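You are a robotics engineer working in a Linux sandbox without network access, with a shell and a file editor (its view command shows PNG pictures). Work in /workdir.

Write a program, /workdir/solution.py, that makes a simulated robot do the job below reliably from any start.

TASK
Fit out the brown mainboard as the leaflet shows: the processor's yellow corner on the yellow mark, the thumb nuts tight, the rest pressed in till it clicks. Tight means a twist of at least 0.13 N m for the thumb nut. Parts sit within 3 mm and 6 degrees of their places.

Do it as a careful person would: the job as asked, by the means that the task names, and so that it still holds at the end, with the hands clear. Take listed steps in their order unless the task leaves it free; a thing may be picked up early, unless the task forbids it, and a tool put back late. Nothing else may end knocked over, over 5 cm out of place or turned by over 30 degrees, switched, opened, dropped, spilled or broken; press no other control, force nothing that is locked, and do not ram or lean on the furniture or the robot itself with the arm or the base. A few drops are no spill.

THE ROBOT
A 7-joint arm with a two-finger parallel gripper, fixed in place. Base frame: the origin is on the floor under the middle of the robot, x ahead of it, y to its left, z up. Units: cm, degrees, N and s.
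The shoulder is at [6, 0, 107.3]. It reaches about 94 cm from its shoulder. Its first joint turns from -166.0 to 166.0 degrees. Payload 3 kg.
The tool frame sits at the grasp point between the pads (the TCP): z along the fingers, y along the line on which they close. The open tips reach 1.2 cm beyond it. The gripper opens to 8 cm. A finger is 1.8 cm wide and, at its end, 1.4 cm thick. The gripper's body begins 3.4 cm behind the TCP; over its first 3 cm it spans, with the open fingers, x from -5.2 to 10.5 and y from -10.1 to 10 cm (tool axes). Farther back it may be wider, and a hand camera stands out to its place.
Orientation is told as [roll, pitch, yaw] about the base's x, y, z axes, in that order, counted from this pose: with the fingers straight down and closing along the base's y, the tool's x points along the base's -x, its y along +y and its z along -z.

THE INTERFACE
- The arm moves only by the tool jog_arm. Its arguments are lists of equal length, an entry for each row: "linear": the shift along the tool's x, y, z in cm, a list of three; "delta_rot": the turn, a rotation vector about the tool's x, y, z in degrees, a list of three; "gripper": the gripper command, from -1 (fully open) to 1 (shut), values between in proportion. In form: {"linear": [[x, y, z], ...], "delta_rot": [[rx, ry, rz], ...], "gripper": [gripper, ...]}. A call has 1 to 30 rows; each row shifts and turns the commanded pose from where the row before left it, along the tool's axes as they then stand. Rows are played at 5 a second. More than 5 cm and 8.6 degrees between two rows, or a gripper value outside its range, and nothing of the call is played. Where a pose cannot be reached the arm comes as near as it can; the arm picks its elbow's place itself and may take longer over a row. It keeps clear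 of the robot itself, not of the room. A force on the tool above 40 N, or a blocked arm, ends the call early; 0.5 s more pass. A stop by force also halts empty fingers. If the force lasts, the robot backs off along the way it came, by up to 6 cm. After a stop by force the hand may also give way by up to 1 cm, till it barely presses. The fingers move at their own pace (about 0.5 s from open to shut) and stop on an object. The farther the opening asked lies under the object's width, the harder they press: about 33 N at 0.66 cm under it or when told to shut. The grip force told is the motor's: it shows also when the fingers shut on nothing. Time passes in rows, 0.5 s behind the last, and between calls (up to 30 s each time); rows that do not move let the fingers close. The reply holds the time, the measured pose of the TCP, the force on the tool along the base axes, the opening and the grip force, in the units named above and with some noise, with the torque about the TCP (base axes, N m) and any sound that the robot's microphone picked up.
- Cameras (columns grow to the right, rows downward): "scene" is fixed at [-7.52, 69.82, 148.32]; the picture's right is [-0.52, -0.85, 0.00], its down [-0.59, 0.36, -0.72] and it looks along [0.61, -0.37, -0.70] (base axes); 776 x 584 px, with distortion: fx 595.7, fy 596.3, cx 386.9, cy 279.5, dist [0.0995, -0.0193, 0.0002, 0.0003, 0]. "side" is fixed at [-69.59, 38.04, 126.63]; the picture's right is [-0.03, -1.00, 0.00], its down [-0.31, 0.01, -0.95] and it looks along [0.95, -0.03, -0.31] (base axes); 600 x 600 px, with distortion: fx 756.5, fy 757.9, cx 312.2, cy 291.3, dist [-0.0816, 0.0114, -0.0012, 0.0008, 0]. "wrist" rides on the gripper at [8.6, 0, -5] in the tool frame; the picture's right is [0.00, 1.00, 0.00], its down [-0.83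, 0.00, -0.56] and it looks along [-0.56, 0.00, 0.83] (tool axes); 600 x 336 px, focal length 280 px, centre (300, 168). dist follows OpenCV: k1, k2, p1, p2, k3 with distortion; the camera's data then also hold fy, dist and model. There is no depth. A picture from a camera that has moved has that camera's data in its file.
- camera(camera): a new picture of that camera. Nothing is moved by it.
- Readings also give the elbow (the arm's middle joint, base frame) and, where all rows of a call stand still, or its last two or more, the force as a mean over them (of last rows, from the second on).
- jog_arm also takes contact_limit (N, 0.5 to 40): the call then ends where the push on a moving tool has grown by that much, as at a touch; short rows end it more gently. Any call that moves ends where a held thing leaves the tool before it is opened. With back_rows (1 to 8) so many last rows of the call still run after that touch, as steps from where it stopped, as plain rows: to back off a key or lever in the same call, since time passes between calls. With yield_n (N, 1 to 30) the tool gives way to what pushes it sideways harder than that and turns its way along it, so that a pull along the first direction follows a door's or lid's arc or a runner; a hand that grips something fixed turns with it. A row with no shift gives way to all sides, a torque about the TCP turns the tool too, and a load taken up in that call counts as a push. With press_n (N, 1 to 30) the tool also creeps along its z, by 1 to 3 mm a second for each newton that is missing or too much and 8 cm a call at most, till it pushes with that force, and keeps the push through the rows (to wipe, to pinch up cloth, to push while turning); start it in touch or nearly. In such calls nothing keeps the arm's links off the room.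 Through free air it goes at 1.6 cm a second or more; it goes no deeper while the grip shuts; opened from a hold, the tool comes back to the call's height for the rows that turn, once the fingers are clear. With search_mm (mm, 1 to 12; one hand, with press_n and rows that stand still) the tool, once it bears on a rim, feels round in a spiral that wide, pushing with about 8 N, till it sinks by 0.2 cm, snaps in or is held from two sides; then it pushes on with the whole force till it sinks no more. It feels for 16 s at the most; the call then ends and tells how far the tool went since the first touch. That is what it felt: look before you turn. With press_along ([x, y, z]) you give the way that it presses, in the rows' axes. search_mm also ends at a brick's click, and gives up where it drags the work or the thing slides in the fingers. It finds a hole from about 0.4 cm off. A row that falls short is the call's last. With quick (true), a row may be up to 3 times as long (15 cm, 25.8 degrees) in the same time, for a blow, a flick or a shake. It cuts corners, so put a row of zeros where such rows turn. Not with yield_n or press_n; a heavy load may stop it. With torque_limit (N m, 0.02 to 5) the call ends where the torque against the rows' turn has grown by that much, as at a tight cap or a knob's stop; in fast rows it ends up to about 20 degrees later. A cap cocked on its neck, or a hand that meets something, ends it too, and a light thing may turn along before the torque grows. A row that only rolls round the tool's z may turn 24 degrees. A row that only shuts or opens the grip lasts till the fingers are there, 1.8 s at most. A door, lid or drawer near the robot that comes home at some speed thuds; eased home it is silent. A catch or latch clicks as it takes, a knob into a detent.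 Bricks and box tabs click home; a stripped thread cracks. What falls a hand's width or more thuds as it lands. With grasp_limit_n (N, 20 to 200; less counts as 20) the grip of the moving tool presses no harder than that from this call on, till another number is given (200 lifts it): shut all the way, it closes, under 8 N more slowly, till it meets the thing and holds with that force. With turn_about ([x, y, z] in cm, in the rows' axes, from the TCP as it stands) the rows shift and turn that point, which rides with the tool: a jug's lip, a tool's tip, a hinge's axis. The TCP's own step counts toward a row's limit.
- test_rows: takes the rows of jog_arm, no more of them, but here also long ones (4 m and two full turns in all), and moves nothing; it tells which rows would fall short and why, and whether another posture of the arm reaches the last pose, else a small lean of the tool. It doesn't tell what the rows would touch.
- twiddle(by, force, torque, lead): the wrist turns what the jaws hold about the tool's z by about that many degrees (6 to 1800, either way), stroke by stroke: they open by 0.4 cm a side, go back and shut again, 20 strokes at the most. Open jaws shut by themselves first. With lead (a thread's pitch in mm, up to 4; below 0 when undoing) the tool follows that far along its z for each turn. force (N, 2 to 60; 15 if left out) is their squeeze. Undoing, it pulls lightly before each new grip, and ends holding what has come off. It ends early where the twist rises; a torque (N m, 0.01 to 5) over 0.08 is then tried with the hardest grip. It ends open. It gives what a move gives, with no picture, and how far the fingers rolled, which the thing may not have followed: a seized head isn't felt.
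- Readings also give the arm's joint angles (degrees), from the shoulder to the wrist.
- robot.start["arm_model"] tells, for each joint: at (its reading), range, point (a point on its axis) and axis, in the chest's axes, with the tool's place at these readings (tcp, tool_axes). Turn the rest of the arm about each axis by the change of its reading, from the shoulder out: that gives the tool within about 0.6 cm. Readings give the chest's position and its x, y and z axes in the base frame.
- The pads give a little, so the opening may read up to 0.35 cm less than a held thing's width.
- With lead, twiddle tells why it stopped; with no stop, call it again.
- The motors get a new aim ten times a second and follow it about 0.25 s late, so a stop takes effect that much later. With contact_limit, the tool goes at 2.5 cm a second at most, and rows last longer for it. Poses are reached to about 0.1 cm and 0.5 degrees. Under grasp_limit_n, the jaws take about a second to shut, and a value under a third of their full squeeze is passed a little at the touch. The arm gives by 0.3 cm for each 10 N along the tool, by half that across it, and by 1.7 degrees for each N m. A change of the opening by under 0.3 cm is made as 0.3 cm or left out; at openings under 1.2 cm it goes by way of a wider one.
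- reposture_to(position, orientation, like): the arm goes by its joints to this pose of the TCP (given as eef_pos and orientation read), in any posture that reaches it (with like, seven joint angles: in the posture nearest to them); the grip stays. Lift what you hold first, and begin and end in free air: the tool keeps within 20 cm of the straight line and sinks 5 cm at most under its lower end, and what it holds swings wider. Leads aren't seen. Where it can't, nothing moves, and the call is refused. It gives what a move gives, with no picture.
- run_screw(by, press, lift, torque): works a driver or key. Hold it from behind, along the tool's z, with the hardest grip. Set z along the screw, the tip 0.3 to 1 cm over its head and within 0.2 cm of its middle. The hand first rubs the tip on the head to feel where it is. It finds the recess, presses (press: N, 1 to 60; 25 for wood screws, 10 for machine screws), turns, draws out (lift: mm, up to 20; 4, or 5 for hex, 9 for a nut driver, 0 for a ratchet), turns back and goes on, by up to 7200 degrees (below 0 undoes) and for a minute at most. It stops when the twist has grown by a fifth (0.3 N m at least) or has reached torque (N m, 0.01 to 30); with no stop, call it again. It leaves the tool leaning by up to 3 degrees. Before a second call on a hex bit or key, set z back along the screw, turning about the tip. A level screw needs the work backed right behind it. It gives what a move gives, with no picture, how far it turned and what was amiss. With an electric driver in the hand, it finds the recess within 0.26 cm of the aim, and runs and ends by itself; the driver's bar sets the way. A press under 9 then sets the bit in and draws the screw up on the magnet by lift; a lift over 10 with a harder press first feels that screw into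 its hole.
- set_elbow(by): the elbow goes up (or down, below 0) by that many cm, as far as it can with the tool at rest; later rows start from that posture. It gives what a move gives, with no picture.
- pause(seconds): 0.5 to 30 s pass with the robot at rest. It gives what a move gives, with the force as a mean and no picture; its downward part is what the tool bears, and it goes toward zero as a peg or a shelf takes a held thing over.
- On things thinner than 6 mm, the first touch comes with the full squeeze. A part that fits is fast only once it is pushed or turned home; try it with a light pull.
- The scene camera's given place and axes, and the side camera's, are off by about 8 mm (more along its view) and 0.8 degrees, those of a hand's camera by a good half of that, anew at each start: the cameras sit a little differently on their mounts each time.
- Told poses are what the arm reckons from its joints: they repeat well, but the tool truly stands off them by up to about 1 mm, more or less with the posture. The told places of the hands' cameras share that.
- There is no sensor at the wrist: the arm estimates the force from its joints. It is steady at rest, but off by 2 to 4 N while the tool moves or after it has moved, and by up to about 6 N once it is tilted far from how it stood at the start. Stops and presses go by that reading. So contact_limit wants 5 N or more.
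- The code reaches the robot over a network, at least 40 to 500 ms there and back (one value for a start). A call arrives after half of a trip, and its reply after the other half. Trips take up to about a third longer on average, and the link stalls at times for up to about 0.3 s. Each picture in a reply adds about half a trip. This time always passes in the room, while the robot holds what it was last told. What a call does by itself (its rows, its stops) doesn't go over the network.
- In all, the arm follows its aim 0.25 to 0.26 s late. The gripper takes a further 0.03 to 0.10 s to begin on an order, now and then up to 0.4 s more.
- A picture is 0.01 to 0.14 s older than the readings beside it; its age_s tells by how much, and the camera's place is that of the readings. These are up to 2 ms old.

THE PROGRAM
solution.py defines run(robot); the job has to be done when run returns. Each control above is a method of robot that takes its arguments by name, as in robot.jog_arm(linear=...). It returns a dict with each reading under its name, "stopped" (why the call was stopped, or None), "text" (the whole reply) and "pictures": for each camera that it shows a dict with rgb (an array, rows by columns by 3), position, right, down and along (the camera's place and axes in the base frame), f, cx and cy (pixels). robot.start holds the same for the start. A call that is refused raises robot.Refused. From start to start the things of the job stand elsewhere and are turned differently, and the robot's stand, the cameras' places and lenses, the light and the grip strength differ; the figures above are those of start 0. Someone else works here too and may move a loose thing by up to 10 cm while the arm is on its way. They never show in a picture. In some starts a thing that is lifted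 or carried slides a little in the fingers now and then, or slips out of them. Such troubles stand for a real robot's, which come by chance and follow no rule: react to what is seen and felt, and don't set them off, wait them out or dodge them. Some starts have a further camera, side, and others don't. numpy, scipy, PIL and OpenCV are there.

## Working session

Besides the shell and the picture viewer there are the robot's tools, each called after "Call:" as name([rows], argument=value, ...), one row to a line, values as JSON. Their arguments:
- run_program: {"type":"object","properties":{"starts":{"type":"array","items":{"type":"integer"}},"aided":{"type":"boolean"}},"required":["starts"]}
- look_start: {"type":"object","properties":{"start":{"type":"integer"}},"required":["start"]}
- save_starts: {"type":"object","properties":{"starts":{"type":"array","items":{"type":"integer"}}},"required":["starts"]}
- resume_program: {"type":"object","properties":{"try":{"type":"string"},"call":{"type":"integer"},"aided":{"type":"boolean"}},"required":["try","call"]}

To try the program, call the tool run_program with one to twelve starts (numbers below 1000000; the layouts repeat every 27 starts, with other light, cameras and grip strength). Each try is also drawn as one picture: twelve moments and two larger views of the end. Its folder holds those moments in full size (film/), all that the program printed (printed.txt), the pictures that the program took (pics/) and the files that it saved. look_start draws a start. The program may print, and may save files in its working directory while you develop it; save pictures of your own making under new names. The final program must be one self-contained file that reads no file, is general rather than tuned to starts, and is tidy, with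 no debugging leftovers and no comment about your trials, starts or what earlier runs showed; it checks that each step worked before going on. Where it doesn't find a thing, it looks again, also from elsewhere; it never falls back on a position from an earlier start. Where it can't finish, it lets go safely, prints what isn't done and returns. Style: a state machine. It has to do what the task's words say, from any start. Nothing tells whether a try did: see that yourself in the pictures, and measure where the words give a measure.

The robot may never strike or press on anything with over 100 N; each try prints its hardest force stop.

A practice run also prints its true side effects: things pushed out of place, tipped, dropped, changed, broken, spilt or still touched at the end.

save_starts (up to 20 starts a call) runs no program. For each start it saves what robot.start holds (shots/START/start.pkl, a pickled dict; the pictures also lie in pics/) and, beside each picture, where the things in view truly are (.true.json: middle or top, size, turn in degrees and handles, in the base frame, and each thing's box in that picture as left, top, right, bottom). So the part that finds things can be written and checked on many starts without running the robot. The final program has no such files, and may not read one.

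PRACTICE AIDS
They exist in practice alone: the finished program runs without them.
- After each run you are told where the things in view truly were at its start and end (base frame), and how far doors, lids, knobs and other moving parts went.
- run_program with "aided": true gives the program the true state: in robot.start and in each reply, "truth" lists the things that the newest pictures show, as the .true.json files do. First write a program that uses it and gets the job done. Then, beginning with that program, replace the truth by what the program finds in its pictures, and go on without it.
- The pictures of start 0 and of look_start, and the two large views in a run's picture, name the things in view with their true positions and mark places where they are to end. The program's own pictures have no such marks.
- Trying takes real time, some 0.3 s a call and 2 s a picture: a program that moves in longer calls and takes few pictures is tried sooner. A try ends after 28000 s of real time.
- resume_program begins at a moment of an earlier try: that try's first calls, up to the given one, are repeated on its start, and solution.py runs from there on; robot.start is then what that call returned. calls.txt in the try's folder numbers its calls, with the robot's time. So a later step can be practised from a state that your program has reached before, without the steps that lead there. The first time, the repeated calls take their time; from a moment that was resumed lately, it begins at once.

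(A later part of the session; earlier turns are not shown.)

```bash
cd /workdir && cat src/g_job.py
```

```text
# ---------------------------------------------------------------------------------------------
# The job, as a state machine
# ---------------------------------------------------------------------------------------------

TOUCH = 7.0                             # the force at which a careful move stops, in N
GENTLE = 4.0                            # the push that shows how deep a part goes by itself
FIRM = 28.0                             # the hardest push that a part is given
PULL = 28.0                             # the hardest pull
NARROWER = 0.8                          # how much narrower than planned a held part may prove
STEADY = 19.0                           # the pull that is kept up on a part that is wedged
STROKES = 9                             # long turns of the wrist that run a nut down
TWISTS = (0, 9, -9, 20, -20, 35, -35)   # how far a part may have turned in the fingers
TORQUES = (0.16, 0.15, 0.14, 0.14)      # the twists that it is then tried with, in N m
PATIENCE = 7                            # how many setbacks a part may have
CLUTTER = Boxes.of([(-50, 46, -17, 17, TABLE, 5.4)])    # what parts may fill while they are not found
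LAID = {PROCESSOR: 0.25, COOLER: 0.25, NUT: 0.72}        # parts without a click: how far above their seats they may stop
SLOTTED = {MEMORY: X, GRAPHICS: Y, NETWORK: Y}          # cards, and the way that their slots run
NUDGES = (0.25, -0.25, 0.5, -0.5)                       # how far along its slot a card that sticks is tried
EASIEST_FIRST = [FAN, MEMORY, DRIVE, COOLER, SQUARE_SINK, NARROW_SINK, GRAPHICS, NETWORK, PROCESSOR, NUT, CELL]

# Views as (x, y) aimed at, distance, yaw and tilt.
TOUR = [((0, 0), 28, 0, 20), ((-8, 2), 17, -80, -20), ((-7, 3), 17, 0, 40), ((6, 0), 16, 0, -25),
        ((8, 0), 17, 80, -20), ((6, -3), 17, 170, 10)]
SURVEY = [((22, -1), 26, 90, 15), ((29, -1), 33, 0, 20), ((35, -1), 26, -90, 20),
          ((-25, -1), 26, -90, 15), ((-32, -1), 33, 0, 20), ((-37, -1), 26, 90, 20)]
SWEEP = [((x, y), 27, None, 15) for x, y in ((-46, -6), (-44, 10), (-28, 8), (-26, -8), (-6, -6), (-4, 10), (10, 8),
                                             (12, -8), (28, -8), (26, 10), (40, 8), (42, -6))]


class Job:
    """Each state is a method that does one step, checks it, and returns the state to go on with."""

    def __init__(self, robot):
        self.robot, self.arm = robot, Arm(robot)
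        self.parts = [Part(kind) for kind in KINDS for _ in kind.seats]
        self.board = np.eye(4)          # where the board is now
        self.part = None                # the part being worked on
        self.move = None                # the move planned for it
        self.way = None                 # from its grasp to where the hand comes in from
        self.grasp = None               # the tool in its frame while it is held
        self.clue = None                # a point near which it is looked for
        self.jams = 0                   # how often it has stuck on its way in, in this move

    def run(self):
        state = self.find_board
        while state:
            log("==", state.__name__, self.part.kind.name if self.part else "")
            state = state()

    # Moving

    @property
    def others(self):
        return [part for part in self.parts if part is not self.part]

    def obstacles(self, parts):
        return boxes_of(parts, FIXED + BOARD_BOXES.at(self.board))

    def ruled_out(self):
        """Where the part is not to be looked for."""
        part = self.part
        return boxes_of(self.others) + Part(part.kind, part.mistaken).boxes.grown(0.6)

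    def surroundings(self):
        """All that the hand has to keep clear of on its way."""
        parts = self.parts if self.grasp is None else self.others
        unknown = self.grasp is None and any(part.pose is None for part in parts)
        return self.obstacles(parts) + CLUTTER if unknown and self.move is None else self.obstacles(parts)

    def travel(self, end):
        """Takes the hand, and what it holds, over everything to a pose. True if it got there."""
        arm = self.arm
        load = None if self.grasp is None else self.part.kind.body.at(inverse(self.grasp))
        for again in (False, True):
            if again:
                self.go_home()
            path = route(arm, end, self.surroundings(), load)
            stopped = SHORT if path is None else arm.play(path)
            if stopped or gap(arm.tool, end)[0] > 1: log("travel failed", path is None, stopped, end, arm.tool, arm.reply["joint angles"])
            if stopped != SHORT:
                break
        return not stopped and gap(arm.tool, end)[0] < 1

    def go_home(self):
        """Brings the arm into its plain posture, with the hand high over the mat."""
        place = np.array([np.clip(self.arm.shoulder[0], -20, 20), -6, 28])
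        home = pose(place, tool_axes(heading(place - self.arm.shoulder) - 45))
        if max(gap(self.arm.tool, home)) > 3:
            self.arm.unwind(home)

    def descend(self, end, way):
        """Comes in on a pose in stages, each of which corrects the one before. True if it got there."""
        in_line = np.linalg.norm(np.cross((self.arm.tool - end)[:3, 3], unit(way))) < 0.15
        for distance in (np.linalg.norm(way), 2.0, 0.8, 0.0)[int(in_line):]:
            if self.arm.move(shifted(end, unit(way) * distance), contact_limit=TOUCH):
                break
        return gap(self.arm.tool, end)[0] < 0.3

    def let_go(self, place):
        """Opens the fingers round the part, which stands in that pose, and backs away from it."""
        arm = self.arm
        arm.ease()
        arm.set_fingers(openings(arm.width + 0.1)[1])
        self.part.pose, self.grasp = place, None
        arm.shift(way_out(arm, arm.tool, self.part.boxes, self.obstacles(self.others)), 1.5)

    # Looking

    def view_of(self, target, distance, yaw=None, tilt=0.0, others=()):
        """A list with a new view of the target, or an empty one."""
        self.move, self.arm.opening = None, FULL_OPENING
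        end = viewpoint(self.arm, target, distance, self.surroundings(), yaw, tilt, others)
        return [self.arm.look()] if end is not None and self.travel(end) else []

    def views_from(self, wishes):
        return [view for aim, *wish in wishes for view in self.view_of(np.array([*aim, 0.0]), *wish)]

    def views_around(self, target, distance, count):
        views = []
        for _ in range(count):
            views += self.view_of(target, distance, others=views)
        return views

    def sight(self, views, hints=(), near=None):
        """The likeliest sighting of the part; it may also be in a free holder."""
        kind = self.part.kind
        taken = [other.pose for other in self.others if other.kind is kind and other.pose is not None]
        free = [pose(place) for place in kind.holders if all(gap(pose(place), other)[0] > 1 for other in taken)]
        sighting = Search(kind, views, self.ruled_out(), near).best([*hints, *(Sighting(place, True) for place in free)])
        log("sight", sighting, view=views, shape=kind.shape)
        return sighting

    def note(self, sighting, views, examined):
        """Takes a sighting for the part's place if it is sure, which is returned."""
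        part = self.part
        part.pose, self.clue = sighting.pose if sighting.sure else None, sighting.pose[:3, 3]
        part.flat, part.views, part.examined, part.seat = sighting.flat, views, examined, None
        return sighting.sure

    def board_in(self, view, place):
        """The board's pose as a view has it, with the part in that place; None if it isn't about where it was."""
        blockers = boxes_of(self.others + [Part(self.part.kind, place)]).grown(0.15)
        fits = [fit_edges(BOARD, self.board, [view], slack, reaches=reaches, blockers=blockers) for slack, reaches in
                (([0.12, 0.12, 0.12, 0.05, 0.05, 0.1], (4, 2)), ([0.6, 0.6, 0.1, 0.05, 0.05, 2], (20, 12, 6, 3, 2)))]
        fit = fits[1] if fits[1].support > fits[0].support + 0.1 else fits[0]
        log("board", fit, self.board, fits[0].support, fits[1].support, view=view, shape=BOARD)
        if fit.support < 0.3 and fit.count > 100:
            return None
        if fit is fits[1] or gap(fit.pose, self.board)[0] > 0.2:
            self.shift_board(fit.pose)
        return fit.pose

    def shift_board(self, place):
        """Takes note that the board, with all that is on it, has slid to a pose."""
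        place = pose(place[:3, 3] * [1, 1, 0], turn(Z * heading(place[:3, 0])))
        for part in self.parts:
            if part.seat is not None:
                part.pose = place @ inverse(self.board) @ part.pose
        self.board = place

    def check_grasp(self, view):
        """Measures how the part sits in the fingers, where it may have slid or turned. True if it is there."""
        arm, kind, tool = self.arm, self.part.kind, self.arm.tool
        if arm.width < max(0.1, self.move.width - NARROWER):
            return False
        if kind is CELL:
            return True                 # too little of it shows, and its slot centres it
        expected = tool @ inverse(self.grasp)
        fit = fit_edges(kind.shape, expected, [view], [0.15, 0.08, 0.1, 0.3, 0.3, 0.3], tool[:3, :3])
        first = fit
        if fit.support < 0.8:
            down, slack = -retreat(tool) @ tool[:3, :3], [0.3, 0.08, 0.3, 0.5 + np.hypot(*self.move.skew), 6, 0.5]
            rivals = [(fit.support + 0.2, fit)]
            for slide, angle in itertools.product(np.r_[np.outer([0, 0.5, 1.1], down), [0.6 * X, -0.6 * X]], TWISTS):
                change = pose(0.5 * Z + slide) @ about(Y, angle) @ pose(-0.5 * Z)
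                rival = fit_edges(kind.shape, tool @ change @ inverse(self.grasp), [view], slack, tool[:3, :3])
                doubt = np.dot(gap(rival.pose, expected), [0.03, 0.004]) + 0.1 * (rival.count < 0.6 * fit.count)
                rivals.append((rival.support - doubt, rival))
            fit = max(rivals, key=lambda entry: entry[0])[1]
        log("in hand", fit, expected, int(fit is not first), first.support, arm.width, view=view, shape=kind.shape)
        if fit.support > 0.3:
            self.grasp = inverse(fit.pose) @ tool
        return True

    def check_fins(self, view):
        """Makes sure that a held part with fins is the way round it was taken to be. If not, its pose is set right."""
        part, move, place = self.part, self.move, self.arm.tool @ inverse(self.grasp)
        change = inverse(place) @ Search(part.kind, [view], NOTHING).by_fins(place, 0.25)
        if gap(part.kind.nearest(change, np.eye(4)), np.eye(4))[1] < 10:
            return True
        log("fins", change)
        self.grasp, move.grasp = inverse(change) @ self.grasp, inverse(change) @ move.grasp
        part.pose, move.start, move.end = part.pose @ change, move.start @ change, move.end @ change
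        return False

    def setback(self, state):
        """Counts a step that didn't work, and goes on with that state while there is patience left."""
        self.part.setbacks += 1
        return state if self.part.setbacks <= PATIENCE else self.give_up

    # States: finding things

    def find_board(self):
        """Spots the board in the scene camera's picture, and then from above."""
        arm = self.arm
        for _ in range(2):
            data = self.robot.camera(camera="scene")["pictures"]["scene"]
            for guess in spot_board(View(data, told_pose(data)), (45, 0), 70, np.arange(69.0, 82, 3))[:3]:
                arm.frame = shifted(guess, 4 * Z)
                for view in self.view_of(0 * Z, 32, 0, 20):
                    view.pose = arm.frame @ view.pose
                    near = spot_board(view, guess[:3, 3], 28, guess[2, 3] + np.arange(-7.5, 8, 1.5))[0]
                    view.pose = inverse(near) @ view.pose
                    arm.gains = white_balance([view])
                    view.image *= arm.gains
                    fit = fit_edges(BOARD, self.board, [view], [2, 2, 2, 0.02, 0.02, 3], reaches=(16, 12, 8, 4, 2))
                    log("board", fit)
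                    if fit.support > 0.45:
                        arm.frame = near @ fit.pose
                        return self.calibrate
        return self.give_up

    def calibrate(self):
        """Measures the board's pose and the wrist camera's true place from several sides."""
        arm = self.arm
        views = self.views_from(TOUR)
        if len(views) < 3:
            return self.give_up
        fit = fit_edges(BOARD, self.board, views, [2, 2, 2, 0.02, 0.02, 3] + [0.5] * 6, reaches=(16, 12, 8, 4, 2, 2))
        log("calibrated", fit, len(views), fit.mount[:3, 3], rotvec(fit.mount[:3, :3]))
        arm.frame, arm.mount = arm.frame @ fit.pose, arm.mount @ fit.mount
        return self.survey if fit.support > 0.4 else self.give_up

    def survey(self):
        """Finds the parts on both sides of the board."""
        views = self.views_from(SURVEY)
        for self.part in sorted(self.parts, key=lambda part: EASIEST_FIRST.index(part.kind)):
            self.note(self.sight(views), views, False)
        for self.part in self.parts:
            if self.part.pose is None:
                self.look_closely(self.sight(self.part.views), self.part.views)
        return self.choose

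    def look_closely(self, sighting, views):
        """Checks a sighting from near by. True if the part is found."""
        views = self.views_around(sighting.pose[:3, 3], 13 + self.part.kind.radius, 2) + views
        return self.note(self.sight(views, [sighting], self.part.pose), views, True)

    def examine(self):
        """Measures a part that doesn't rest squarely."""
        found = self.look_closely(Sighting(self.part.pose, self.part.flat), self.part.views)
        return self.choose if found else self.setback(self.search)

    def search(self):
        """Looks for the part near the clue, and then all over the bench."""
        part = self.part
        last = [] if part.pose is None else [Sighting(part.pose, part.flat)]
        part.pose = part.seat = None
        for place in ([] if self.clue is None else [self.clue]) + [None]:
            views = self.views_from(SWEEP) if place is None else self.views_around(place * [1, 1, 0], 25, 3)
            if self.look_closely(self.sight(views, last), views):
                return self.choose
        return self.setback(self.uncover)

    def uncover(self):
        """Puts aside a part that leans on something, as that may be the one that is missing."""
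        leaning = [part for part in self.others if part.pose is not None and part.seat is None and not part.flat]
        return self.put_aside(sorted(leaning, key=lambda part: -part.kind.radius))

    def refind_board(self):
        """Finds the board again after it has been moved."""
        views = self.views_around(self.board[:3, 3], 30, 2)
        blockers = boxes_of([part for part in self.parts if part.seat is None])
        guesses = [self.board] + [guess for view in views for guess in spot_board(view, self.board[:3, 3], 30, [0.0])[:1]]
< truncated lines 277-348 >
..., here, part.pose, view=view, shape=part.kind.shape)
        self.clue = part.pose[:3, 3]
        if not here.sure and not (part.examined and here.support + here.colour > 0.6):
            part.failed.append(move.tool)
            return self.setback(self.search)
        best = Search(part.kind, [view] + part.views, self.ruled_out(), here.pose).best([here])
        place = part.kind.nearest(best.pose, move.start)
        log("hover2", best, part.pose)
        if gap(place, move.start)[0] > 0.6 or gap(place, move.start)[1] > 12:
            self.note(best, [view] + part.views, False)
            return self.setback(self.search if part.pose is None else self.examine)
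        if part.flat and best.flat and part.kind is not CELL:
            place = part.kind.nearest(here.pose, move.start)
        part.pose = move.start = self.true_to(place, move.start)
        return self.take

    def true_to(self, place, planned):
        """A measured pose, but for a round part without the turn about its axis, which tells nothing."""
        axis, count = self.part.kind.turns
        if count < 8:
            return place
        return pose(place[:3, 3], turn(swing(planned[:3, :3] @ axis, place[:3, :3] @ axis)) @ planned[:3, :3])

    def take(self):
        """Takes the part and lifts it."""
        arm, part, move = self.arm, self.part, self.move
        if self.descend(move.tool, self.way):
            if part.lying:
                arm.shift(-0.4 * Z, 0.1, contact_limit=TOUCH)   # its edge is thin, so the tips feel for the ground
            arm.set_fingers(0.0)
            log("shut", arm.width, move.width, arm.force, inverse(move.tool) @ arm.tool)
            if max(0.1, move.width - NARROWER) < arm.width < move.width + 0.45 + np.hypot(*move.skew) / 25:
                grasp = inverse(move.start) @ askew(arm.tool, *np.negative(move.skew))
                self.grasp = grasp @ pose(Y * (inverse(grasp) @ move.grasp)[1, 3])
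                part.seat, self.jams = None, 0
                return self.lift
            if arm.width < 0.1 and part.kind is CELL and not part.lying:
                part.mistaken = part.pose                       # an empty holder looks much like it
            arm.set_fingers(openings(move.width, move.skew)[0])
        log("missed", inverse(move.tool) @ arm.tool, arm.force)
        part.failed.append(move.tool)
        arm.shift(self.way)
        return self.setback(self.search)

    def lift(self):
        """Lifts the part, unless it won't come."""
        arm, part, move = self.arm, self.part, self.move
        arm.ease()
        if part.kind is MEMORY and part.flat and move.skew[0]:
            self.draw_out()
        top = shifted(arm.tool, 2.5 * Z)
        if arm.move(top, 0.3, contact_limit=PULL):
            self.work_loose(top)
        log("lifted", inverse(top) @ arm.tool, arm.force, arm.width)
        if arm.width < 0.1:
            return self.dropped
        if gap(arm.tool, top)[0] < 1.5:
            return self.carry
        self.let_go(move.start)
        part.failed.append(move.tool)
        part.setbacks += PATIENCE // 2
        return self.setback(self.search)

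    def work_loose(self, top):
        """Keeps up a steady pull on a part that is wedged, for as long as it comes, up to the height of a pose."""
        arm, heights = self.arm, [-np.inf] * 5
        for _ in range(100):
            if arm.width < 0.1 or arm.tool[2, 3] > top[2, 3] or heights[-1] < heights[-5] + 0.08:
                break
            if arm.force[2] > -STEADY:
                arm.shift(np.r_[SIDE_GIVE * arm.force[:2], 0.12])
            else:
                arm.call("pause", seconds=15)
                heights.append(arm.tool[2, 3])
                log("pulled", (arm.tool - top)[:3, 3], arm.force, arm.width)

    def draw_out(self):
        """Raises a stick over its holder's end stop, and draws it lengthwise out of the far cheeks. Held askew it
        binds there, so the hand gives way sideways, and squares up as far as its reach allows."""
        arm, move = self.arm, self.move
        start, twist = arm.tool, move.skew[0]
        along, across = move.start[:3, :2].T * np.sign(move.grasp[0, 3])
        for _ in range(24):
            gone = (arm.tool - start)[:3, 3]
            if gone @ along > 2.5 or arm.width < 0.1 or abs(arm.force[2]) > PULL:
                break
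            step = 0.2 * Z if gone[2] < 1.2 else 0.4 * along
            aim = shifted(arm.tool, step + 1.2 * SIDE_GIVE * across * (arm.force @ across))
            undone = np.sign(twist) * np.clip(5 * arm.spare_reach(aim) + 0.8, 0, min(abs(twist), 2))
            arm.move(askew(aim, -undone, 0))
            twist -= undone
            log("drawn", gone, twist, arm.force, arm.width)

    def carry(self):
        """Brings the part over its goal, and measures both there."""
        arm, part, move = self.arm, self.part, self.move
        entry = part.kind.entry if move.role == "seat" else 0.0
        arrived = self.travel(shifted(move.end, Z * (entry + 1.5)) @ self.grasp)
        view = arm.look()
        planned = arm.tool @ inverse(self.grasp)
        if not self.check_grasp(view):
            return self.dropped
        self.grasp = inverse(self.true_to(arm.tool @ inverse(self.grasp), planned)) @ arm.tool
        if not arrived:
            self.jams += 1
            arm.shift(2 * Z)
            return self.setback(self.carry if self.jams < 2 else self.take_back)
        distance, angle = gap(arm.tool @ inverse(self.grasp), planned)
        if distance > 0.5 or angle > 5:
            if self.hand_fits():
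                return self.setback(self.carry)
            if part.kind.rests:
                return self.setback(self.take_back)
            self.grasp = move.grasp     # its slot will turn it back in the fingers
        if not self.check_fins(view) and move.role == "seat":
            return self.setback(self.take_back)
        if move.role != "seat":
            return self.set_down
        seat = self.seat_at(move.end)
        twin = inverse(self.board @ pose(seat)) @ move.end
        board = self.board_in(view, arm.tool @ inverse(self.grasp))
        if board is None:
            return self.setback(self.take_back)
        move.end = board @ pose(seat) @ part.kind.nearest(np.eye(4), twin)
        return self.insert

    def seat_at(self, place):
        return min(self.part.kind.seats, key=lambda seat: np.linalg.norm(apply(self.board, seat) - place[:3, 3]))

    def hand_fits(self):
        """Whether the hand can bring the part to its goal as it holds it now."""
        tools, obstacles = (self.move.end @ self.grasp)[None], self.obstacles(self.others)
        room = least_room(HAND_BOXES + finger_boxes(self.arm.width, self.arm.width + 0.7), tools, obstacles, 1)
        return room[0] > -0.1 and np.isfinite(arm_cost(self.arm, tools, obstacles)[0])

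    def take_back(self):
        """Turns the move into one that puts the part down again."""
        self.part.failed.append(self.move.end @ self.move.grasp)
        self.move.end = Planner(self.arm, self.part, self.others, self.board).put_down(self.grasp, self.move.width)
        self.move.role = "start"
        return self.carry

    def dropped(self):
        """The fingers are empty: the part is to be looked for under them."""
        self.clue, self.grasp = self.arm.tool[:3, 3], None
        return self.setback(self.search)

    def height(self):
        """How far the held part is above its goal."""
        return (self.arm.tool @ inverse(self.grasp) - self.move.end)[2, 3]

    def lower(self, entry):
        """Lowers the part towards its goal till it meets something."""
        tool = self.move.end @ self.grasp
        for height in (entry + 0.8, entry + 0.4, entry + 0.15, entry - 0.15, -0.35):
            if self.arm.move(shifted(tool, Z * height), 0.2 if height < entry else 1.0, contact_limit=TOUCH):
                break
        log("lowered", inverse(self.move.end) @ self.arm.tool @ inverse(self.grasp), self.arm.force, self.arm.clicked)

    def set_down(self):
        """Stands the part on the mat, and sees how it has come to rest."""
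        part, move = self.part, self.move
        self.lower(0.0)
        if self.arm.width < 0.1:
            return self.dropped
        lying = part.lying
        self.let_go(move.end)
        part.moved_aside, part.mistaken = True, None
        if lying:
            part.pose, self.clue = None, move.end[:3, 3]
            return self.setback(self.search)
        views = [self.arm.look()]
        found = self.note(Search(part.kind, views, self.ruled_out()).confirm(move.end, True), views, False)
        if move.role == "start":
            return self.refind_board
        return self.choose if found else self.search

    def insert(self):
        """Sets the part into its seat, and presses it home if it is of those that click."""
        arm, kind = self.arm, self.part.kind
        arm.clicked = False
        self.lower(kind.entry)
        arm.push(GENTLE)
        if self.jams and not arm.clicked and self.height() > LAID.get(kind, kind.entry - 0.2):
            arm.play([arm.tool] * 30, press_n=10, search_mm=2 + self.jams, press_along=(-arm.tool[2, :3]).tolist())
            log("felt", arm.reply["text"][-200:], self.height())
        if kind not in LAID:
            arm.push(FIRM)
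        for offset in NUDGES if kind in SLOTTED else ():
            if not arm.clicked and self.height() > kind.entry - 0.3 and arm.width > 0.1:
                self.nudge(self.move.end[:3, :3] @ SLOTTED[kind] * offset)
        log("pushed", inverse(self.move.end) @ arm.tool @ inverse(self.grasp), arm.force, arm.clicked)
        if arm.width < 0.1:
            return self.dropped
        if arm.clicked or self.height() < LAID.get(kind, 0.55 if kind in SLOTTED else 0.3) or self.jams and not kind.rests:
            return self.release
        self.jams += 1
        arm.ease()
        arm.shift(Z * (kind.entry + 1.5 - self.height()), 0.8)
        return self.setback(self.carry if self.jams < 3 else self.take_back)

    def nudge(self, offset):
        """Pushes again a little off the aim, as for a part of which one end has caught on its slot."""
        arm = self.arm
        arm.ease()
        aim = shifted(self.move.end @ self.grasp, offset + Z * (self.height() + 0.25))
        for _ in range(2):
            arm.move(aim, 0.15, contact_limit=TOUCH + 3)
        log("nudged", offset, inverse(self.move.end) @ arm.tool @ inverse(self.grasp), arm.force)
        arm.push(FIRM)

    def release(self):
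        """Lets go of the part on its seat, and checks by sight that it sits there."""
        arm, part, move = self.arm, self.part, self.move
        part.seat = self.seat_at(move.end)
        self.let_go(shifted(move.end, Z * 0.54 * (part.kind is NUT)))
        if arm.clicked and part.kind not in LAID:
            part.done = True
            return self.choose
        if not self.sits(arm.look()):
            self.clue = part.pose[:3, 3]
            return self.setback(self.search)
        if part.kind is NUT:
            return self.tighten
        part.done = part.kind in LAID
        return self.choose if part.done else self.press

    def sits(self, view):
        """Whether a view shows the part on its seat. Its pose is set to what is seen."""
        part = self.part
        board = self.board_in(view, part.pose)
        seat = part.kind.nearest((self.board if board is None else board) @ pose(part.seat), part.pose)
        fit = max((fit_edges(part.kind.shape, part.pose, [view], [0.2, 0.2, 0.1, 2, 2, 3], reaches=(reach, 4, 2),
                             blockers=boxes_of(self.others)) for reach in (4, 10)), key=lambda fit: fit.support)
        log("sits", fit, seat, view=view, shape=part.kind.shape)
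        part.pose = self.true_to(fit.pose, seat)
        off, angle = (part.pose - seat)[:3, 3], gap(part.pose, seat)[1]
        return fit.support > 0.35 and np.hypot(*off[:2]) < 0.25 and off[2] < LAID.get(part.kind, 0.5) + 0.1 and angle < 5

    def press(self):
        """Presses a part that hasn't clicked yet with the tips of the shut fingers."""
        arm, part = self.arm, self.part
        self.clue = part.pose[:3, 3]
        tool = upright_over(arm, apply(part.pose, part.kind.push) + TIP * Z, 0.0, self.obstacles(self.others))
        arm.opening = 0.0
        if tool is not None and self.travel(shifted(tool, 2.5 * Z)):
            arm.move(shifted(tool, -0.4 * Z), 0.3, contact_limit=TOUCH)
            arm.push(FIRM + 4)
            log("pressed", inverse(tool) @ arm.tool, arm.force, arm.clicked)
            arm.ease()
            arm.shift(HOVER * Z)
        if not arm.clicked:
            return self.setback(self.search)
        part.pose, part.done = part.kind.nearest(self.board @ pose(part.seat), part.pose), True
        return self.choose

    def tighten(self):
        """Runs the nut down its stud with long strokes of the wrist, and tries its twist."""
        arm, part = self.arm, self.part
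        seat = apply(self.board, part.seat)
        self.clue, arm.opening = seat, 2.7
        middle = heading(seat - arm.shoulder) - (arm.kinematics.low[6] + arm.kinematics.high[6]) / 2 - 90
        tool = pose([*part.pose[:2, 3], 5.3], tool_axes(middle + 120))
        if not (self.travel(shifted(tool, 3 * Z)) and self.descend(tool, 3 * Z)):
            arm.shift(HOVER * Z)
            return self.setback(self.search)
        for _ in range(STROKES):
            rolls = np.r_[0, 0, np.arange(1, 11), [10] * 3, np.arange(9, -1, -1)] * 23.9
            stopped = arm.play([tool @ about(Z, roll) for roll in rolls], [2.7] + [0.0] * 13 + [2.7] * 11)
            if stopped:
                break
        arm.move(tool @ about(Z, 120))
        tight = False
        for torque in TORQUES:
            tight = tight or "torque asked for" in (arm.call("twiddle", by=900, lead=0.8, torque=torque, force=40) or "")
        log("twiddle", tight, arm.reply["text"][-110:])
        arm.set_fingers(2.7)
        arm.shift(HOVER * Z)
        part.pose = pose(seat)
        part.done = self.sits(arm.look()) and tight
        return self.choose if part.done else self.setback(self.search)

    # States: the end

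    def finish(self):
        self.arm.shift(12 * Z)
        print("The board is fitted out.")

    def give_up(self):
        """Puts down what is held, takes the hand away, and tells what is left."""
        if self.grasp is not None:
            self.take_back()
            if not self.travel(shifted(self.move.end, 1.5 * Z) @ self.grasp):
                self.go_home()
            self.arm.shift(Z * (TABLE - self.arm.tool[2, 3]), 0.4, contact_limit=TOUCH)
            self.let_go(self.arm.tool @ inverse(self.grasp))
        self.arm.shift(10 * Z)
        print("Not done:", ", ".join(part.kind.name for part in self.parts if not part.done))


def run(robot):
    Job(robot).run()
```

```bash
cd /workdir && cat src/a_geom.py src/b_arm.py; cat src/z_dev.py
```

```text
"""Fit out the mainboard as its leaflet shows.

Lengths are in cm and angles in degrees. A pose is a 4 x 4 matrix. Unless said otherwise, places are
in the board's frame: origin in the middle of the board's top face, y towards its ports, z up.
"""
import dataclasses
import functools
import itertools
import re
from dataclasses import dataclass, field

import cv2
import numpy as np
from scipy.spatial import ConvexHull
from scipy.spatial.distance import cdist
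from scipy.spatial.transform import Rotation

cv2.setNumThreads(1)
RANDOM = np.random.default_rng(0)

# ---------------------------------------------------------------------------------------------
# Geometry
# ---------------------------------------------------------------------------------------------

X, Y, Z = np.eye(3)
DOWN = np.diag([-1.0, 1.0, -1.0])       # the tool's axes at orientation [0, 0, 0]
CUBE = Rotation.create_group("O").as_matrix()   # the turns that leave a cube as it is


def unit(v):
    return v / np.maximum(np.linalg.norm(v, axis=-1, keepdims=True), 1e-9)


def turn(vector):
    """The rotation matrix (or matrices) of a rotation vector in degrees."""
    return Rotation.from_rotvec(np.asarray(vector, float), degrees=True).as_matrix()


def rotvec(matrix):
    return Rotation.from_matrix(matrix).as_rotvec(degrees=True)


def pose(place=(0, 0, 0), axes=np.eye(3)):
    place, axes = np.asarray(place, float), np.asarray(axes, float)
    out = np.zeros(np.broadcast_shapes(place.shape[:-1], axes.shape[:-2]) + (4, 4))
    out[..., :3, :3], out[..., :3, 3], out[..., 3, 3] = axes, place, 1
    return out


def inverse(t):
    return np.linalg.inv(t)


def apply(t, points):
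    return np.asarray(points, float) @ t[:3, :3].T + t[:3, 3]


def shifted(t, by):
    return pose(t[..., :3, 3] + by, t[..., :3, :3])


def angle_between(a, b):
    return np.degrees(np.arccos(np.clip(np.sum(unit(a) * unit(b), axis=-1), -1, 1)))


def gap(a, b):
    """The distance and the angle between two poses."""
    return np.linalg.norm(a[:3, 3] - b[:3, 3]), np.linalg.norm(rotvec(a[:3, :3].T @ b[:3, :3]))


def swing(a, b):
    """The shortest turn that takes direction a to direction b, as a rotation vector."""
    return unit(np.cross(a, b)) * angle_between(a, b)[..., None]


def heading(v):
    return np.degrees(np.arctan2(v[..., 1], v[..., 0]))


def tool_axes(yaw, tilt=0.0):
    """Fingers down and the camera on the -y side, tilted so as to raise the camera, then turned."""
    return turn(Z * (yaw + 90)) @ turn(Y * tilt) @ DOWN


@dataclass
class Boxes:
    """A set of oriented boxes: their poses and half sizes."""
    poses: np.ndarray
    halves: np.ndarray

    @staticmethod
    def of(spans):
        """From rows of (x0, x1, y0, y1, z0, z1)."""
        spans = np.array(spans, float).reshape(-1, 3, 2)
        return Boxes(pose(spans.mean(2)), np.abs(spans[..., 1] - spans[..., 0]) / 2)

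    def at(self, t):
        """The boxes moved by one pose, or by each of several."""
        moved = (t.reshape(-1, 1, 4, 4) @ self.poses).reshape(-1, 4, 4)
        return Boxes(moved, np.tile(self.halves, (len(moved) // max(len(self.halves), 1), 1)))

    def __add__(self, other):
        return Boxes(np.concatenate([self.poses, other.poses]), np.concatenate([self.halves, other.halves]))

    def corners(self):
        signs = np.array(list(itertools.product((-1, 1), repeat=3)))
        local = self.halves[:, None] * signs
        return (local @ self.poses[:, :3, :3].transpose(0, 2, 1) + self.poses[:, None, :3, 3]).reshape(-1, 3)

    def grown(self, by):
        return Boxes(self.poses, np.maximum(self.halves + by, 1e-3))

    def cast(self, origin, rays):
        """For each ray, how many of its lengths away it first meets a box."""
        axes = self.poses[:, :3, :3]
        start = ((origin - self.poses[:, None, :3, 3]) @ axes).astype(np.float32)
        slope = (rays.reshape(-1, 3) @ axes + 1e-9).astype(np.float32)
        middle, half = -start / slope, self.halves[:, None].astype(np.float32) / np.abs(slope)
        near, far = (middle - half).max(2), (middle + half).min(2)
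        return np.where((near < far) & (far > 0), near, np.inf).min(0, initial=np.inf).reshape(rays.shape[:-1])

    def room(self, other, most=3.0):
        """For each box, its distance to the other boxes by separating axes; below 0 they overlap."""
        out = np.full(len(self.halves), float(most))
        reach_a, reach_b = ((np.abs(b.poses[:, :3, :3]) @ b.halves[..., None])[..., 0] for b in (self, other))
        apart = np.abs(self.poses[:, None, :3, 3] - other.poses[None, :, :3, 3]) - reach_a[:, None] - reach_b
        i, j = np.nonzero(apart.max(2) < most)
        if len(i):
            a, b = (t[:, :3, :3].transpose(0, 2, 1) for t in (self.poses[i], other.poses[j]))
            crossed = np.cross(a[:, :, None], b[:, None]).reshape(-1, 9, 3)
            axes = unit(np.concatenate([a, b, crossed], 1))
            between = np.abs(axes @ (self.poses[i, :3, 3] - other.poses[j, :3, 3])[..., None])
            for rows, half in ((a, self.halves[i]), (b, other.halves[j])):
                between = between - np.abs(axes @ rows.transpose(0, 2, 1)) @ half[..., None]
            between = np.where(np.linalg.norm(axes, axis=2) > 0.99, between[..., 0], -np.inf)
            np.minimum.at(out, i, between.max(1))
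        return out


# ---------------------------------------------------------------------------------------------
# The arm
# ---------------------------------------------------------------------------------------------

CAMERA_MOUNT = pose([8.62, 0.0, -5.04], np.array([[0, 1, 0], [-0.8268, 0, -0.5626], [-0.5626, 0, 0.8268]]).T)
FULL_OPENING = 8.0
TIP = 1.2                               # how far the finger tips reach beyond the TCP
SHORT = "out of reach"                  # how a reply tells that a row fell short
SIDE_GIVE, AXIAL_GIVE = 0.012, 0.022    # a little less than the arm gives for each newton


def finger_boxes(opening, widest=0.0):
    """The fingers at an opening, or all that they sweep between it and a wider one."""
    near, far = opening / 2, max(opening, widest) / 2
    return Boxes.of([(-w, w, side * (near + a), side * (far + b), z0, z1) for side in (1, -1)
                     for w, a, b, z0, z1 in ((0.9, 0, 1.4, -0.7, TIP), (1.0, 0.8, 2.0, -1.7, -0.7),
                                             (1.1, 1.2, 2.65, -3.4, -1.7))])


HAND_BOXES = Boxes.of([
    (-2.1, 2.1, -10.2, 10.2, -5.5, -3.4), (-2.7, 2.7, -10.2, 10.2, -10.5, -5.5),      # body
    (-5.25, -2.7, -2.5, 2.5, -8.0, -4.1), (2.7, 8.0, -0.7, 0.7, -9.8, -6.4),          # back block, stalk
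    (-4.5, 4.5, -9.0, 4.5, -15.0, -10.5), (-5.0, 5.0, -5.0, 5.0, -27.0, -15.0),       # flange, wrist
]) + Boxes.of([(-1.3, 1.3, -1.3, 1.3, -2.4, 0.0)]).at(CAMERA_MOUNT)


class Kinematics:
    """Inverse kinematics from the arm's model, for many poses at once (base frame)."""

    def __init__(self, start):
        model = start["arm_model"]
        chest = pose(start["chest position"], np.array(start["chest axes"]).T)
        self.at = np.array(model["at"], float)
        self.low, self.high = np.array(model["range"], float).T + [[5], [-5]]
        self.low[3] = 36.0              # straighter than this, the elbow gains no reach
        self.points = apply(chest, model["point"])
        self.axes = unit(np.array(model["axis"]) @ chest[:3, :3].T)
        self.tool = chest @ pose(model["tcp"], turn(rotvec(np.array(model["tool_axes"]).T)))
        self.shoulder = self.points[0]
        self.wrist = apply(inverse(self.tool), self.points[5])      # in the tool's frame
        self.span = np.linalg.norm(self.forward(self.low[None])[1][0, 5] - self.shoulder)

    def forward(self, joints):
        """The tool's poses, and each joint's point and axis."""
        t = np.tile(np.eye(4), (len(joints), 1, 1))
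        points, axes = [], []
        for k, (point, axis) in enumerate(zip(self.points, self.axes)):
            points.append(t[:, :3, :3] @ point + t[:, :3, 3])
            axes.append(t[:, :3, :3] @ axis)
            r = turn((joints[:, k] - self.at[k])[:, None] * axis)
            t = t @ pose(point - r @ point, r)
        return t @ self.tool, np.stack(points, 1), np.stack(axes, 1)

    def solve(self, tools):
        """Joint angles with the elbow up, whether they reach the poses, and the joints' points."""
        azimuth = heading(tools[:, :3, 3] - self.shoulder)
        roll = (azimuth - split_axes(tools[:, :3, :3])[1] + 225) % 360 - 225
        joints = np.tile([0, 30.0, 0, 100, 0, 50, 0], (len(tools), 1))
        joints[:, 0], joints[:, 6] = azimuth, roll
        for step in range(22):
            reached, points, axes = self.forward(joints)
            error = np.c_[tools[:, :3, 3] - reached[:, :3, 3],
                          20 * np.radians(rotvec(tools[:, :3, :3] @ reached[:, :3, :3].transpose(0, 2, 1)))]
            jacobian = np.concatenate([np.cross(axes, reached[:, None, :3, 3] - points), 20 * axes], 2)
            jacobian = jacobian * np.array([1, 1, 0.5, 1, 1, 1, 1])[:, None]
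            square = jacobian.transpose(0, 2, 1) @ jacobian + np.eye(6) * (20.0 if step < 4 else 0.5)
            change = np.degrees(jacobian @ np.linalg.solve(square, error[..., None]))[..., 0]
            change *= [1, 1, 0.5, 1, 1, 1, 1] / np.maximum(1, np.abs(change).max(1, keepdims=True) / 25)
            joints = np.clip(joints + change, self.low, self.high)
        return joints, np.linalg.norm(error, axis=1) < 0.1, points


def split_axes(axes):
    """Tool axes as a lean from straight down (rotation vector) that follows a yaw."""
    lean = swing(np.broadcast_to(-Z, axes[..., 2].shape), axes[..., 2])
    upright = np.swapaxes(turn(lean), -1, -2) @ axes
    return lean, heading(-upright[..., 0])


class Arm:
    """Moves the tool to poses in the board's frame and keeps the latest readings. Every move is counted
    from the measured pose, so that it also makes up for what the move before it missed."""

    def __init__(self, robot):
        self.robot = robot
        self.kinematics = Kinematics(robot.start)
        self.frame = np.eye(4)          # the board's frame in the base frame
        self.mount = np.eye(4)          # the true wrist camera in the told one
        self.gains = np.ones(3)         # its white balance
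        self.bias = np.zeros(3)         # what the TCP's reading lacks against the camera's
        self.opening = FULL_OPENING
        self.reply = robot.start
        self.clicked = False            # a click has been heard since this was last cleared

    @property
    def tool(self):
        axes = Rotation.from_euler("xyz", self.reply["orientation"], degrees=True).as_matrix() @ DOWN
        return inverse(self.frame) @ pose(np.array(self.reply["eef_pos"]) + self.bias, axes)

    @property
    def shoulder(self):
        return apply(inverse(self.frame), self.kinematics.shoulder)

    @property
    def width(self):
        return self.reply["grip_width"]

    @property
    def force(self):
        return np.array(self.reply["contact_force"]) @ self.frame[:3, :3]

    def call(self, name, **arguments):
        """Returns why the call was stopped or refused, or None."""
        try:
            self.reply = getattr(self.robot, name)(**arguments)
        except self.robot.Refused as refusal:
            return f"refused: {refusal}"
        self.clicked |= bool(re.search("heard:.*(snap|click)", self.reply["text"]))
        return self.reply["stopped"] or (SHORT if SHORT in self.reply["text"] else None)

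    def solve(self, tools):
        joints, reached, points = self.kinematics.solve(self.frame @ tools.reshape(-1, 4, 4))
        return joints, reached, apply(inverse(self.frame), points)

    def spare_reach(self, tools):
        """How much farther from the shoulder the wrist could be at these poses."""
        wrist, to_shoulder = self.kinematics.wrist, self.shoulder - tools[..., :3, 3]
        along = np.sum(to_shoulder * tools[..., :3, 2], -1)
        beside = np.sqrt(np.sum(to_shoulder ** 2, -1) - along ** 2)
        return self.kinematics.span - np.hypot(along - wrist[2], beside - np.hypot(*wrist[:2]))

    def line(self, start, end, step=4.5, angle=8.0):
        """Poses from start to end, turning the way that the last joint's range allows."""
        ends = np.array([start, end])
        lean, yaw = split_axes(ends[:, :3, :3])
        if gap(start, end)[1] < 20 and np.linalg.norm((start - end)[:2, 3]) < 8:
            yaw[1] = yaw[0] + (yaw[1] - yaw[0] + 180) % 360 - 180
        else:
            azimuth = heading(ends[:, :3, 3] - self.shoulder)
            azimuth[1] = azimuth[0] + (azimuth[1] - azimuth[0] + 180) % 360 - 180
            rolls = self.solve(ends)[0][:, 6]
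            if gap(start, self.tool)[1] < 1:
                rolls[0] = self.reply["joint angles"][6]
            yaw += 360 * np.round((azimuth - rolls - yaw) / 360)
        turned = 1.12 * np.hypot(np.linalg.norm(lean[1] - lean[0]), yaw[1] - yaw[0])
        count = max(1, int(np.ceil(max(gap(start, end)[0] / step, turned / angle) - 1e-6)))
        s = np.arange(1, count + 1)[:, None] / count
        axes = turn(lean[0] + s * (lean[1] - lean[0])) @ turn(Z * (yaw[0] + s * (yaw[1] - yaw[0]))) @ DOWN
        return list(pose(start[:3, 3] + s * (end[:3, 3] - start[:3, 3]), axes))

    def play(self, poses, openings=None, **options):
        """Runs through the poses, one a row. Returns why the arm stopped early, or None."""
        poses = np.array([self.tool] + poses)
        steps = inverse(poses[:-1]) @ poses[1:]
        commands = np.clip(1 - 2 * np.array(openings or [self.opening] * len(steps)) / FULL_OPENING, -1, 1)
        for rows in np.split(np.arange(len(steps)), range(30, len(steps), 30)):
            stopped = self.call("jog_arm", linear=steps[rows, :3, 3].round(5).tolist(), gripper=commands[rows].tolist(),
                                delta_rot=rotvec(steps[rows, :3, :3]).round(4).tolist(), **options)
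            if stopped:
                return stopped
        return None

    def move(self, end, step=4.5, **options):
        return self.play(self.line(self.tool, end, step) + [end], **options)

    def shift(self, by, step=4.5, **options):
        return self.move(shifted(self.tool, by), step, **options)

    def unwind(self, home):
        """Raises the tool to the height of a pose, and goes there by the joints, into the arm's plain posture."""
        for _ in range(8):
            if self.tool[2, 3] < home[2, 3] - 1:
                self.shift(Z * (home - self.tool)[2, 3])
        if self.tool[2, 3] > home[2, 3] - 8:
            aim = self.frame @ home
            angles = Rotation.from_matrix(aim[:3, :3] @ DOWN.T).as_euler("xyz", degrees=True)
            self.call("reposture_to", position=aim[:3, 3].tolist(), orientation=angles.tolist(),
                      like=self.solve(home)[0][0].tolist())

    def set_fingers(self, opening):
        self.opening = opening
        return self.play([self.tool] * 2)

    def push(self, most):
        """Presses straight down in small steps, giving way sideways, till a click comes or the force is spent."""
        for _ in range(16):
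            force = self.force
            if self.clicked or force[2] > most:
                break
            self.shift(np.r_[SIDE_GIVE * force[:2], -np.clip(0.02 * (most + 3 - force[2]), 0.08, 0.25)])

    def ease(self):
        """Takes the load off the tool, so that it doesn't spring when it lets go."""
        for _ in range(4):
            if np.linalg.norm(self.force) > 6:
                self.shift(self.force * [SIDE_GIVE, SIDE_GIVE, AXIAL_GIVE])

    def look(self):
        """The wrist camera's view. Its told place is finer than the TCP's reading, and sets that right."""
        data = self.robot.camera(camera="wrist")["pictures"]["wrist"]
        self.bias = (told_pose(data) @ inverse(CAMERA_MOUNT))[:3, 3] - self.reply["eef_pos"]
        camera = inverse(self.frame) @ told_pose(data) @ self.mount
        return View(data, camera, self.gains, finger_boxes(self.width).grown(0.1).at(self.tool))


def told_pose(data):
    return pose(data["position"], turn(rotvec(np.array([data["right"], data["down"], data["along"]]).T)))


# ---- development only ----
import pickle, time, traceback
np.set_printoptions(suppress=True, precision=2, linewidth=200)
DEV = dict(n=0, robot=None, t0=time.time(), job=None)
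def fmt(a):
    if isinstance(a, Fit): return f"[sup {a.support:.2f} n {a.count} at {a.pose[:3,3]}]"
    if isinstance(a, Sighting): return f"[sup {a.support:.2f} col {a.colour:.2f} m {a.merit:.2f} {'flat' if a.flat else 'FREE'} {'' if a.sure else 'UNSURE'} at {a.pose[:3,3].round(1)} up {a.pose[2,:3].round(1)}]"
    if isinstance(a, Move):
        if not np.isfinite(a.cost): return 'NONE'
        f=lambda t:f"lean {angle_between(t[:3,2],-Z):.0f} yaw {(split_axes(t[:3,:3])[1]-90+180)%360-180:.0f}"
        return f"cost {a.cost:.1f} skew {a.skew} w {a.width:.1f} at {a.grasp[:3,3]} {f(a.tool)} -> {a.role} {a.end[:3,3].round(1)} {f(a.end@a.grasp)}"
    if isinstance(a, np.ndarray) and a.shape == (4, 4): return f"{a[:3,3]}r{rotvec(a[:3,:3]).round(1)}"
    if isinstance(a, float): return f"{a:.2f}"
    return str(a).replace('\n',' | ')
def overlay(shape,place,view,half=None,size=440,reach=2,blockers=None,gamma=.7):
    c=view.project(apply(place,shape.corners)); c=np.clip(c,-20,view.size+20); mid=(c.min(0)+c.max(0))/2
    half=half or max((c.max(0)-c.min(0))*[1,4/3])/2*1.15+25
    sc=size/(2*half); A=np.array([[sc,0,size/2-sc*mid[0]],[0,sc,size*3/8-sc*mid[1]]])
    im=cv2.warpAffine((255*np.clip(view.image/200,0,1)**gamma).astype(np.uint8)[:,:,::-1],A,(size,size*3//4),flags=cv2.INTER_CUBIC)
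    k,px,n,off,sco=trace_edges(shape,place,view,reach,blockers)
    good=(sco*np.exp(-.5*(off/.5)**2)).sum(1)>.12
    for p,g in zip(px@A[:,:2].T+A[:,2],good): cv2.circle(im,(int(p[0]*16),int(p[1]*16)),18,(0,255,0) if g else (0,0,255),-1,cv2.LINE_AA,4)
    return im
def log(*a, view=None, shape=None):
    a=list(a)
    if len(a)>2 and isinstance(a[1],(Fit,Sighting)) and isinstance(a[2],np.ndarray) and a[2].shape==(4,4):
        d=pose(a[1].pose[:3,3]-a[2][:3,3],a[1].pose[:3,:3]@a[2][:3,:3].T); a[2]='d '+fmt(d)
    r=DEV['robot']; tag=''
    if isinstance(view,list):
        view=[v for v in view if v.inside(v.project(a[1].pose[:3,3]))]; view=min(view,key=lambda v:np.linalg.norm(v.eye-a[1].pose[:3,3]),default=None)
        a.insert(2,DEV['job'].part.kind.name)
    if view is not None:
        DEV['n']+=1; tag=f"#{DEV['n']}"
        im=overlay(shape,a[1].pose,view); cv2.putText(im,f"{tag} {a[0]} {a[1].support:.2f}",(4,16),0,.55,(0,255,255),1,cv2.LINE_AA)
        cv2.imwrite(f"o{DEV['n']:03d}.jpg",im)
    if r is None: print(*map(fmt,a)); return
    with open('log.txt','a') as f: print(f"{r.calls} t{r.clock:.0f}",tag,*map(fmt,a),file=f)
    if a[0]=='==' and a[1] in('choose','give_up','finish'):
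        j=DEV['job']
        with open('states.pkl','ab') as f: pickle.dump(dict(call=r.calls,frame=j.arm.frame,mount=j.arm.mount,gains=j.arm.gains,board=j.board,opening=j.arm.opening,
            parts=[(p.kind.name,p.pose,p.flat,p.seat,p.done,p.moved_aside) for p in j.parts]),f)
class Spy:
    def __init__(s,r): s.r=r; s.start=r.start; s.Refused=r.Refused; s.calls=0; s.clock=0
    def __getattr__(s,name):
        def f(**k):
            try: o=getattr(s.r,name)(**k)
            except s.Refused as e: log('REFUSED',name,str(e)[:200]); raise
            s.calls+=1; s.clock=o.get('clock',s.clock)
            with open('replies.txt','a') as g: print(s.calls,name,{q:(v if q not in('linear','delta_rot','gripper') else len(v)) for q,v in k.items()},o['text'].replace('\n',' | ')[:1100],file=g)
            for line in o['text'].split('\n'):
                if line.startswith('heard') and line!='heard: snap' or line.startswith('stopped') and 'as much as was asked' not in line: log('!!',line[:160])
            if name=='camera' and k['camera']=='wrist':
                d=dict(o['pictures']['wrist']); d.pop('rgb'); o2=DEV['job'].arm.reply; d.update(call=s.calls,width=o2['grip_width'],eef=o2['eef_pos'],ori=o2['orientation'])
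                with open('cams.pkl','ab') as g: pickle.dump(d,g)
            return o
        return f
def run(robot):
    DEV['robot']=Spy(robot); DEV['job']=job=Job(DEV['robot'])
    try:
        if 'RESUME' in globals():
            R=RESUME; K={k.name:k for st in STEPS for k in st}; a=job.arm; A=lambda x:None if x is None else np.array(x)
            a.frame,a.mount,a.gains,job.board,a.opening=A(R['frame']),A(R['mount']),A(R['gains']),A(R['board']),R['opening']
            job.parts=[Part(K[n],A(p),flat=f,seat=s,done=d,moved_aside=m) for n,p,f,s,d,m in R['parts']]; DEV['robot'].calls=R['call']
            job.find_board=job.choose
        job.run()
    except Exception: print(traceback.format_exc())
    print('real',round(time.time()-DEV['t0']),'setbacks',[(p.kind.name,p.setbacks) for p in job.parts if p.setbacks])
```

```bash
cd /workdir && sed -n 270,352p src/g_job.py; cat mk.py; cat x5.py; cat build.sh
```

```text
        return self.put_aside(sorted(leaning, key=lambda part: -part.kind.radius))

    def refind_board(self):
        """Finds the board again after it has been moved."""
        views = self.views_around(self.board[:3, 3], 30, 2)
        blockers = boxes_of([part for part in self.parts if part.seat is None])
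        guesses = [self.board] + [guess for view in views for guess in spot_board(view, self.board[:3, 3], 30, [0.0])[:1]]
        fits = [fit_edges(BOARD, guess, views, [2, 2, 0.05, 0.02, 0.02, 4], reaches=(12, 8, 4, 2), blockers=blockers)
                for guess in guesses if views]
        if fits:
            self.shift_board(max(fits, key=lambda fit: fit.support).pose)
        return self.choose

    # States: planning

    def free_seats(self, kind):
        return [seat for seat in kind.seats if all(other.seat != seat for other in self.others)]

    def plan(self, others, aside=False):
        move = Planner(self.arm, self.part, others, self.board, aside).next_move(self.free_seats(self.part.kind))
        log("plan", self.part.kind.name, move)
        return move

    def choose(self):
        """Picks the next part in the leaflet's order, and plans its move."""
        steps = [[part for part in self.parts if part.kind in step and not part.done] for step in STEPS]
        waiting = next(filter(None, steps), None)
        if waiting is None:
            return self.finish
        waiting.sort(key=lambda part: (part.pose is None, KINDS.index(part.kind),
                                       0 if part.pose is None else -np.linalg.norm(part.pose[:3, 3] - self.arm.shoulder)))
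        unseen = [part for part in self.parts if part.pose is None and not part.setbacks]
        for self.part in unseen + waiting:
            part = self.part
            if part.pose is None:
                self.clue = np.array(part.kind.holders[0]) if part.kind.holders else None
                return self.search
            if not part.flat and not part.examined:
                return self.examine
            self.move = self.plan(self.others)
            if np.isfinite(self.move.cost):
                return self.approach
        return self.setback(self.make_room)

    def make_room(self):
        """Puts aside a loose part that is in the way of the one whose turn it is."""
        part = self.part
        needed = part.boxes + part.kind.body.at(self.board @ pose(self.free_seats(part.kind)))
        distances = {other: other.boxes.room(needed, 12).min() for other in self.others
                     if other.pose is not None and other.seat is None and other.kind.rests}
        near = sorted((other for other in distances if distances[other] < 12), key=distances.get)
        for other in near[:3]:
            if np.isfinite(self.plan([p for p in self.others if p is not other]).cost):
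                return self.put_aside([other] + near)
        return self.put_aside(near) if part.examined else self.examine

    def put_aside(self, parts):
        """Plans a move out of the way for the first of these parts that has one."""
        for self.part in [part for part in parts if not part.moved_aside]:
            part = self.part
            if part.flat or part.examined or self.look_closely(Sighting(part.pose), part.views):
                self.move = self.plan(self.others, aside=True)
                if np.isfinite(self.move.cost):
                    return self.approach
        return self.choose

    # States: moving a part

    def approach(self):
        """Goes to just short of the grasp, and makes sure that the part is where it was seen."""
        arm, part, move = self.arm, self.part, self.move
        arm.opening = openings(move.width, move.skew)[0]
        self.way = way_out(arm, move.tool, part.boxes, self.obstacles(self.others))
        if not self.travel(shifted(move.tool, self.way)):
            part.failed.append(move.tool)
            return self.setback(self.examine)
        view = arm.look()
        here = Search(part.kind, [view], self.ruled_out()).confirm(part.pose, part.flat)
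        log("hover", here, part.pose, view=view, shape=part.kind.shape)
        self.clue = part.pose[:3, 3]
        if not here.sure and not (part.examined and here.support + here.colour > 0.6):
            part.failed.append(move.tool)
            return self.setback(self.search)
import sys,pickle,numpy as np
run,call,body=sys.argv[1],int(sys.argv[2]),sys.argv[3]
S=[]
with open(f'runs/{run}/states.pkl','rb') as f:
    while True:
        try: S.append(pickle.load(f))
        except EOFError: break
s=[q for q in S if q['call']<=call][-1]
import glob
src=''.join(open(f).read() for f in sorted(glob.glob('src/[a-z]_*.py')))
L=lambda x: None if x is None else np.asarray(x).tolist()
R=dict(call=call,frame=L(s['frame']),mount=L(s['mount']),gains=L(s['gains']),board=L(s['board']),opening=s['opening'],parts=[(n,L(p),bool(f),se,bool(d),bool(m)) for n,p,f,se,d,m in s['parts']])
open('solution.py','w').write(src+f"\nRESUME={R!r}\nFRAME=RESUME['frame']\n"+(open(body).read() if body!='-' else ''))
print('state of call',s['call'])

def run(robot):
    DEV['robot']=Spy(robot); DEV['job']=j=Job(DEV['robot']); arm=j.arm
    R=RESUME; K={k.name:k for st in STEPS for k in st}; A=lambda x:None if x is None else np.array(x)
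    arm.frame,arm.mount,arm.gains,j.board=A(R['frame']),A(R['mount']),A(R['gains']),A(R['board'])
    j.parts=[Part(K[n],A(p),flat=f,seat=s,done=d,moved_aside=m) for n,p,f,s,d,m in R['parts']]
    p=j.part=next(p for p in j.parts if p.kind is GRAPHICS)
    j.move=m=j.plan(j.others)
    j.approach(); j.take(); t0=arm.tool
    def show(tag): print(tag,fmt(pose((arm.tool-t0)[:3,3],arm.tool[:3,:3]@t0[:3,:3].T)),arm.force.round(),arm.reply['wrist_torque'],arm.width,round(arm.reply['clock']))
    for want in (15,20,24,27):
        for _ in range(12):
            if -arm.force[2]>want or (arm.tool-t0)[2,3]>2: break
            arm.shift(np.r_[SIDE_GIVE*arm.force[:2],0.12])
        show('pulled')
        for _ in range(2):
            arm.call('pause',seconds=30); show('  paused')
    arm.ease(); show('eased')
    j.let_go(m.start)
#!/bin/sh
cd /workdir; if [ "$1" = final ]; then cat src/[a-y]_*.py > solution.py; else cat src/[a-z]_*.py > solution.py; fi; python -m py_compile solution.py && wc -l solution.py
```

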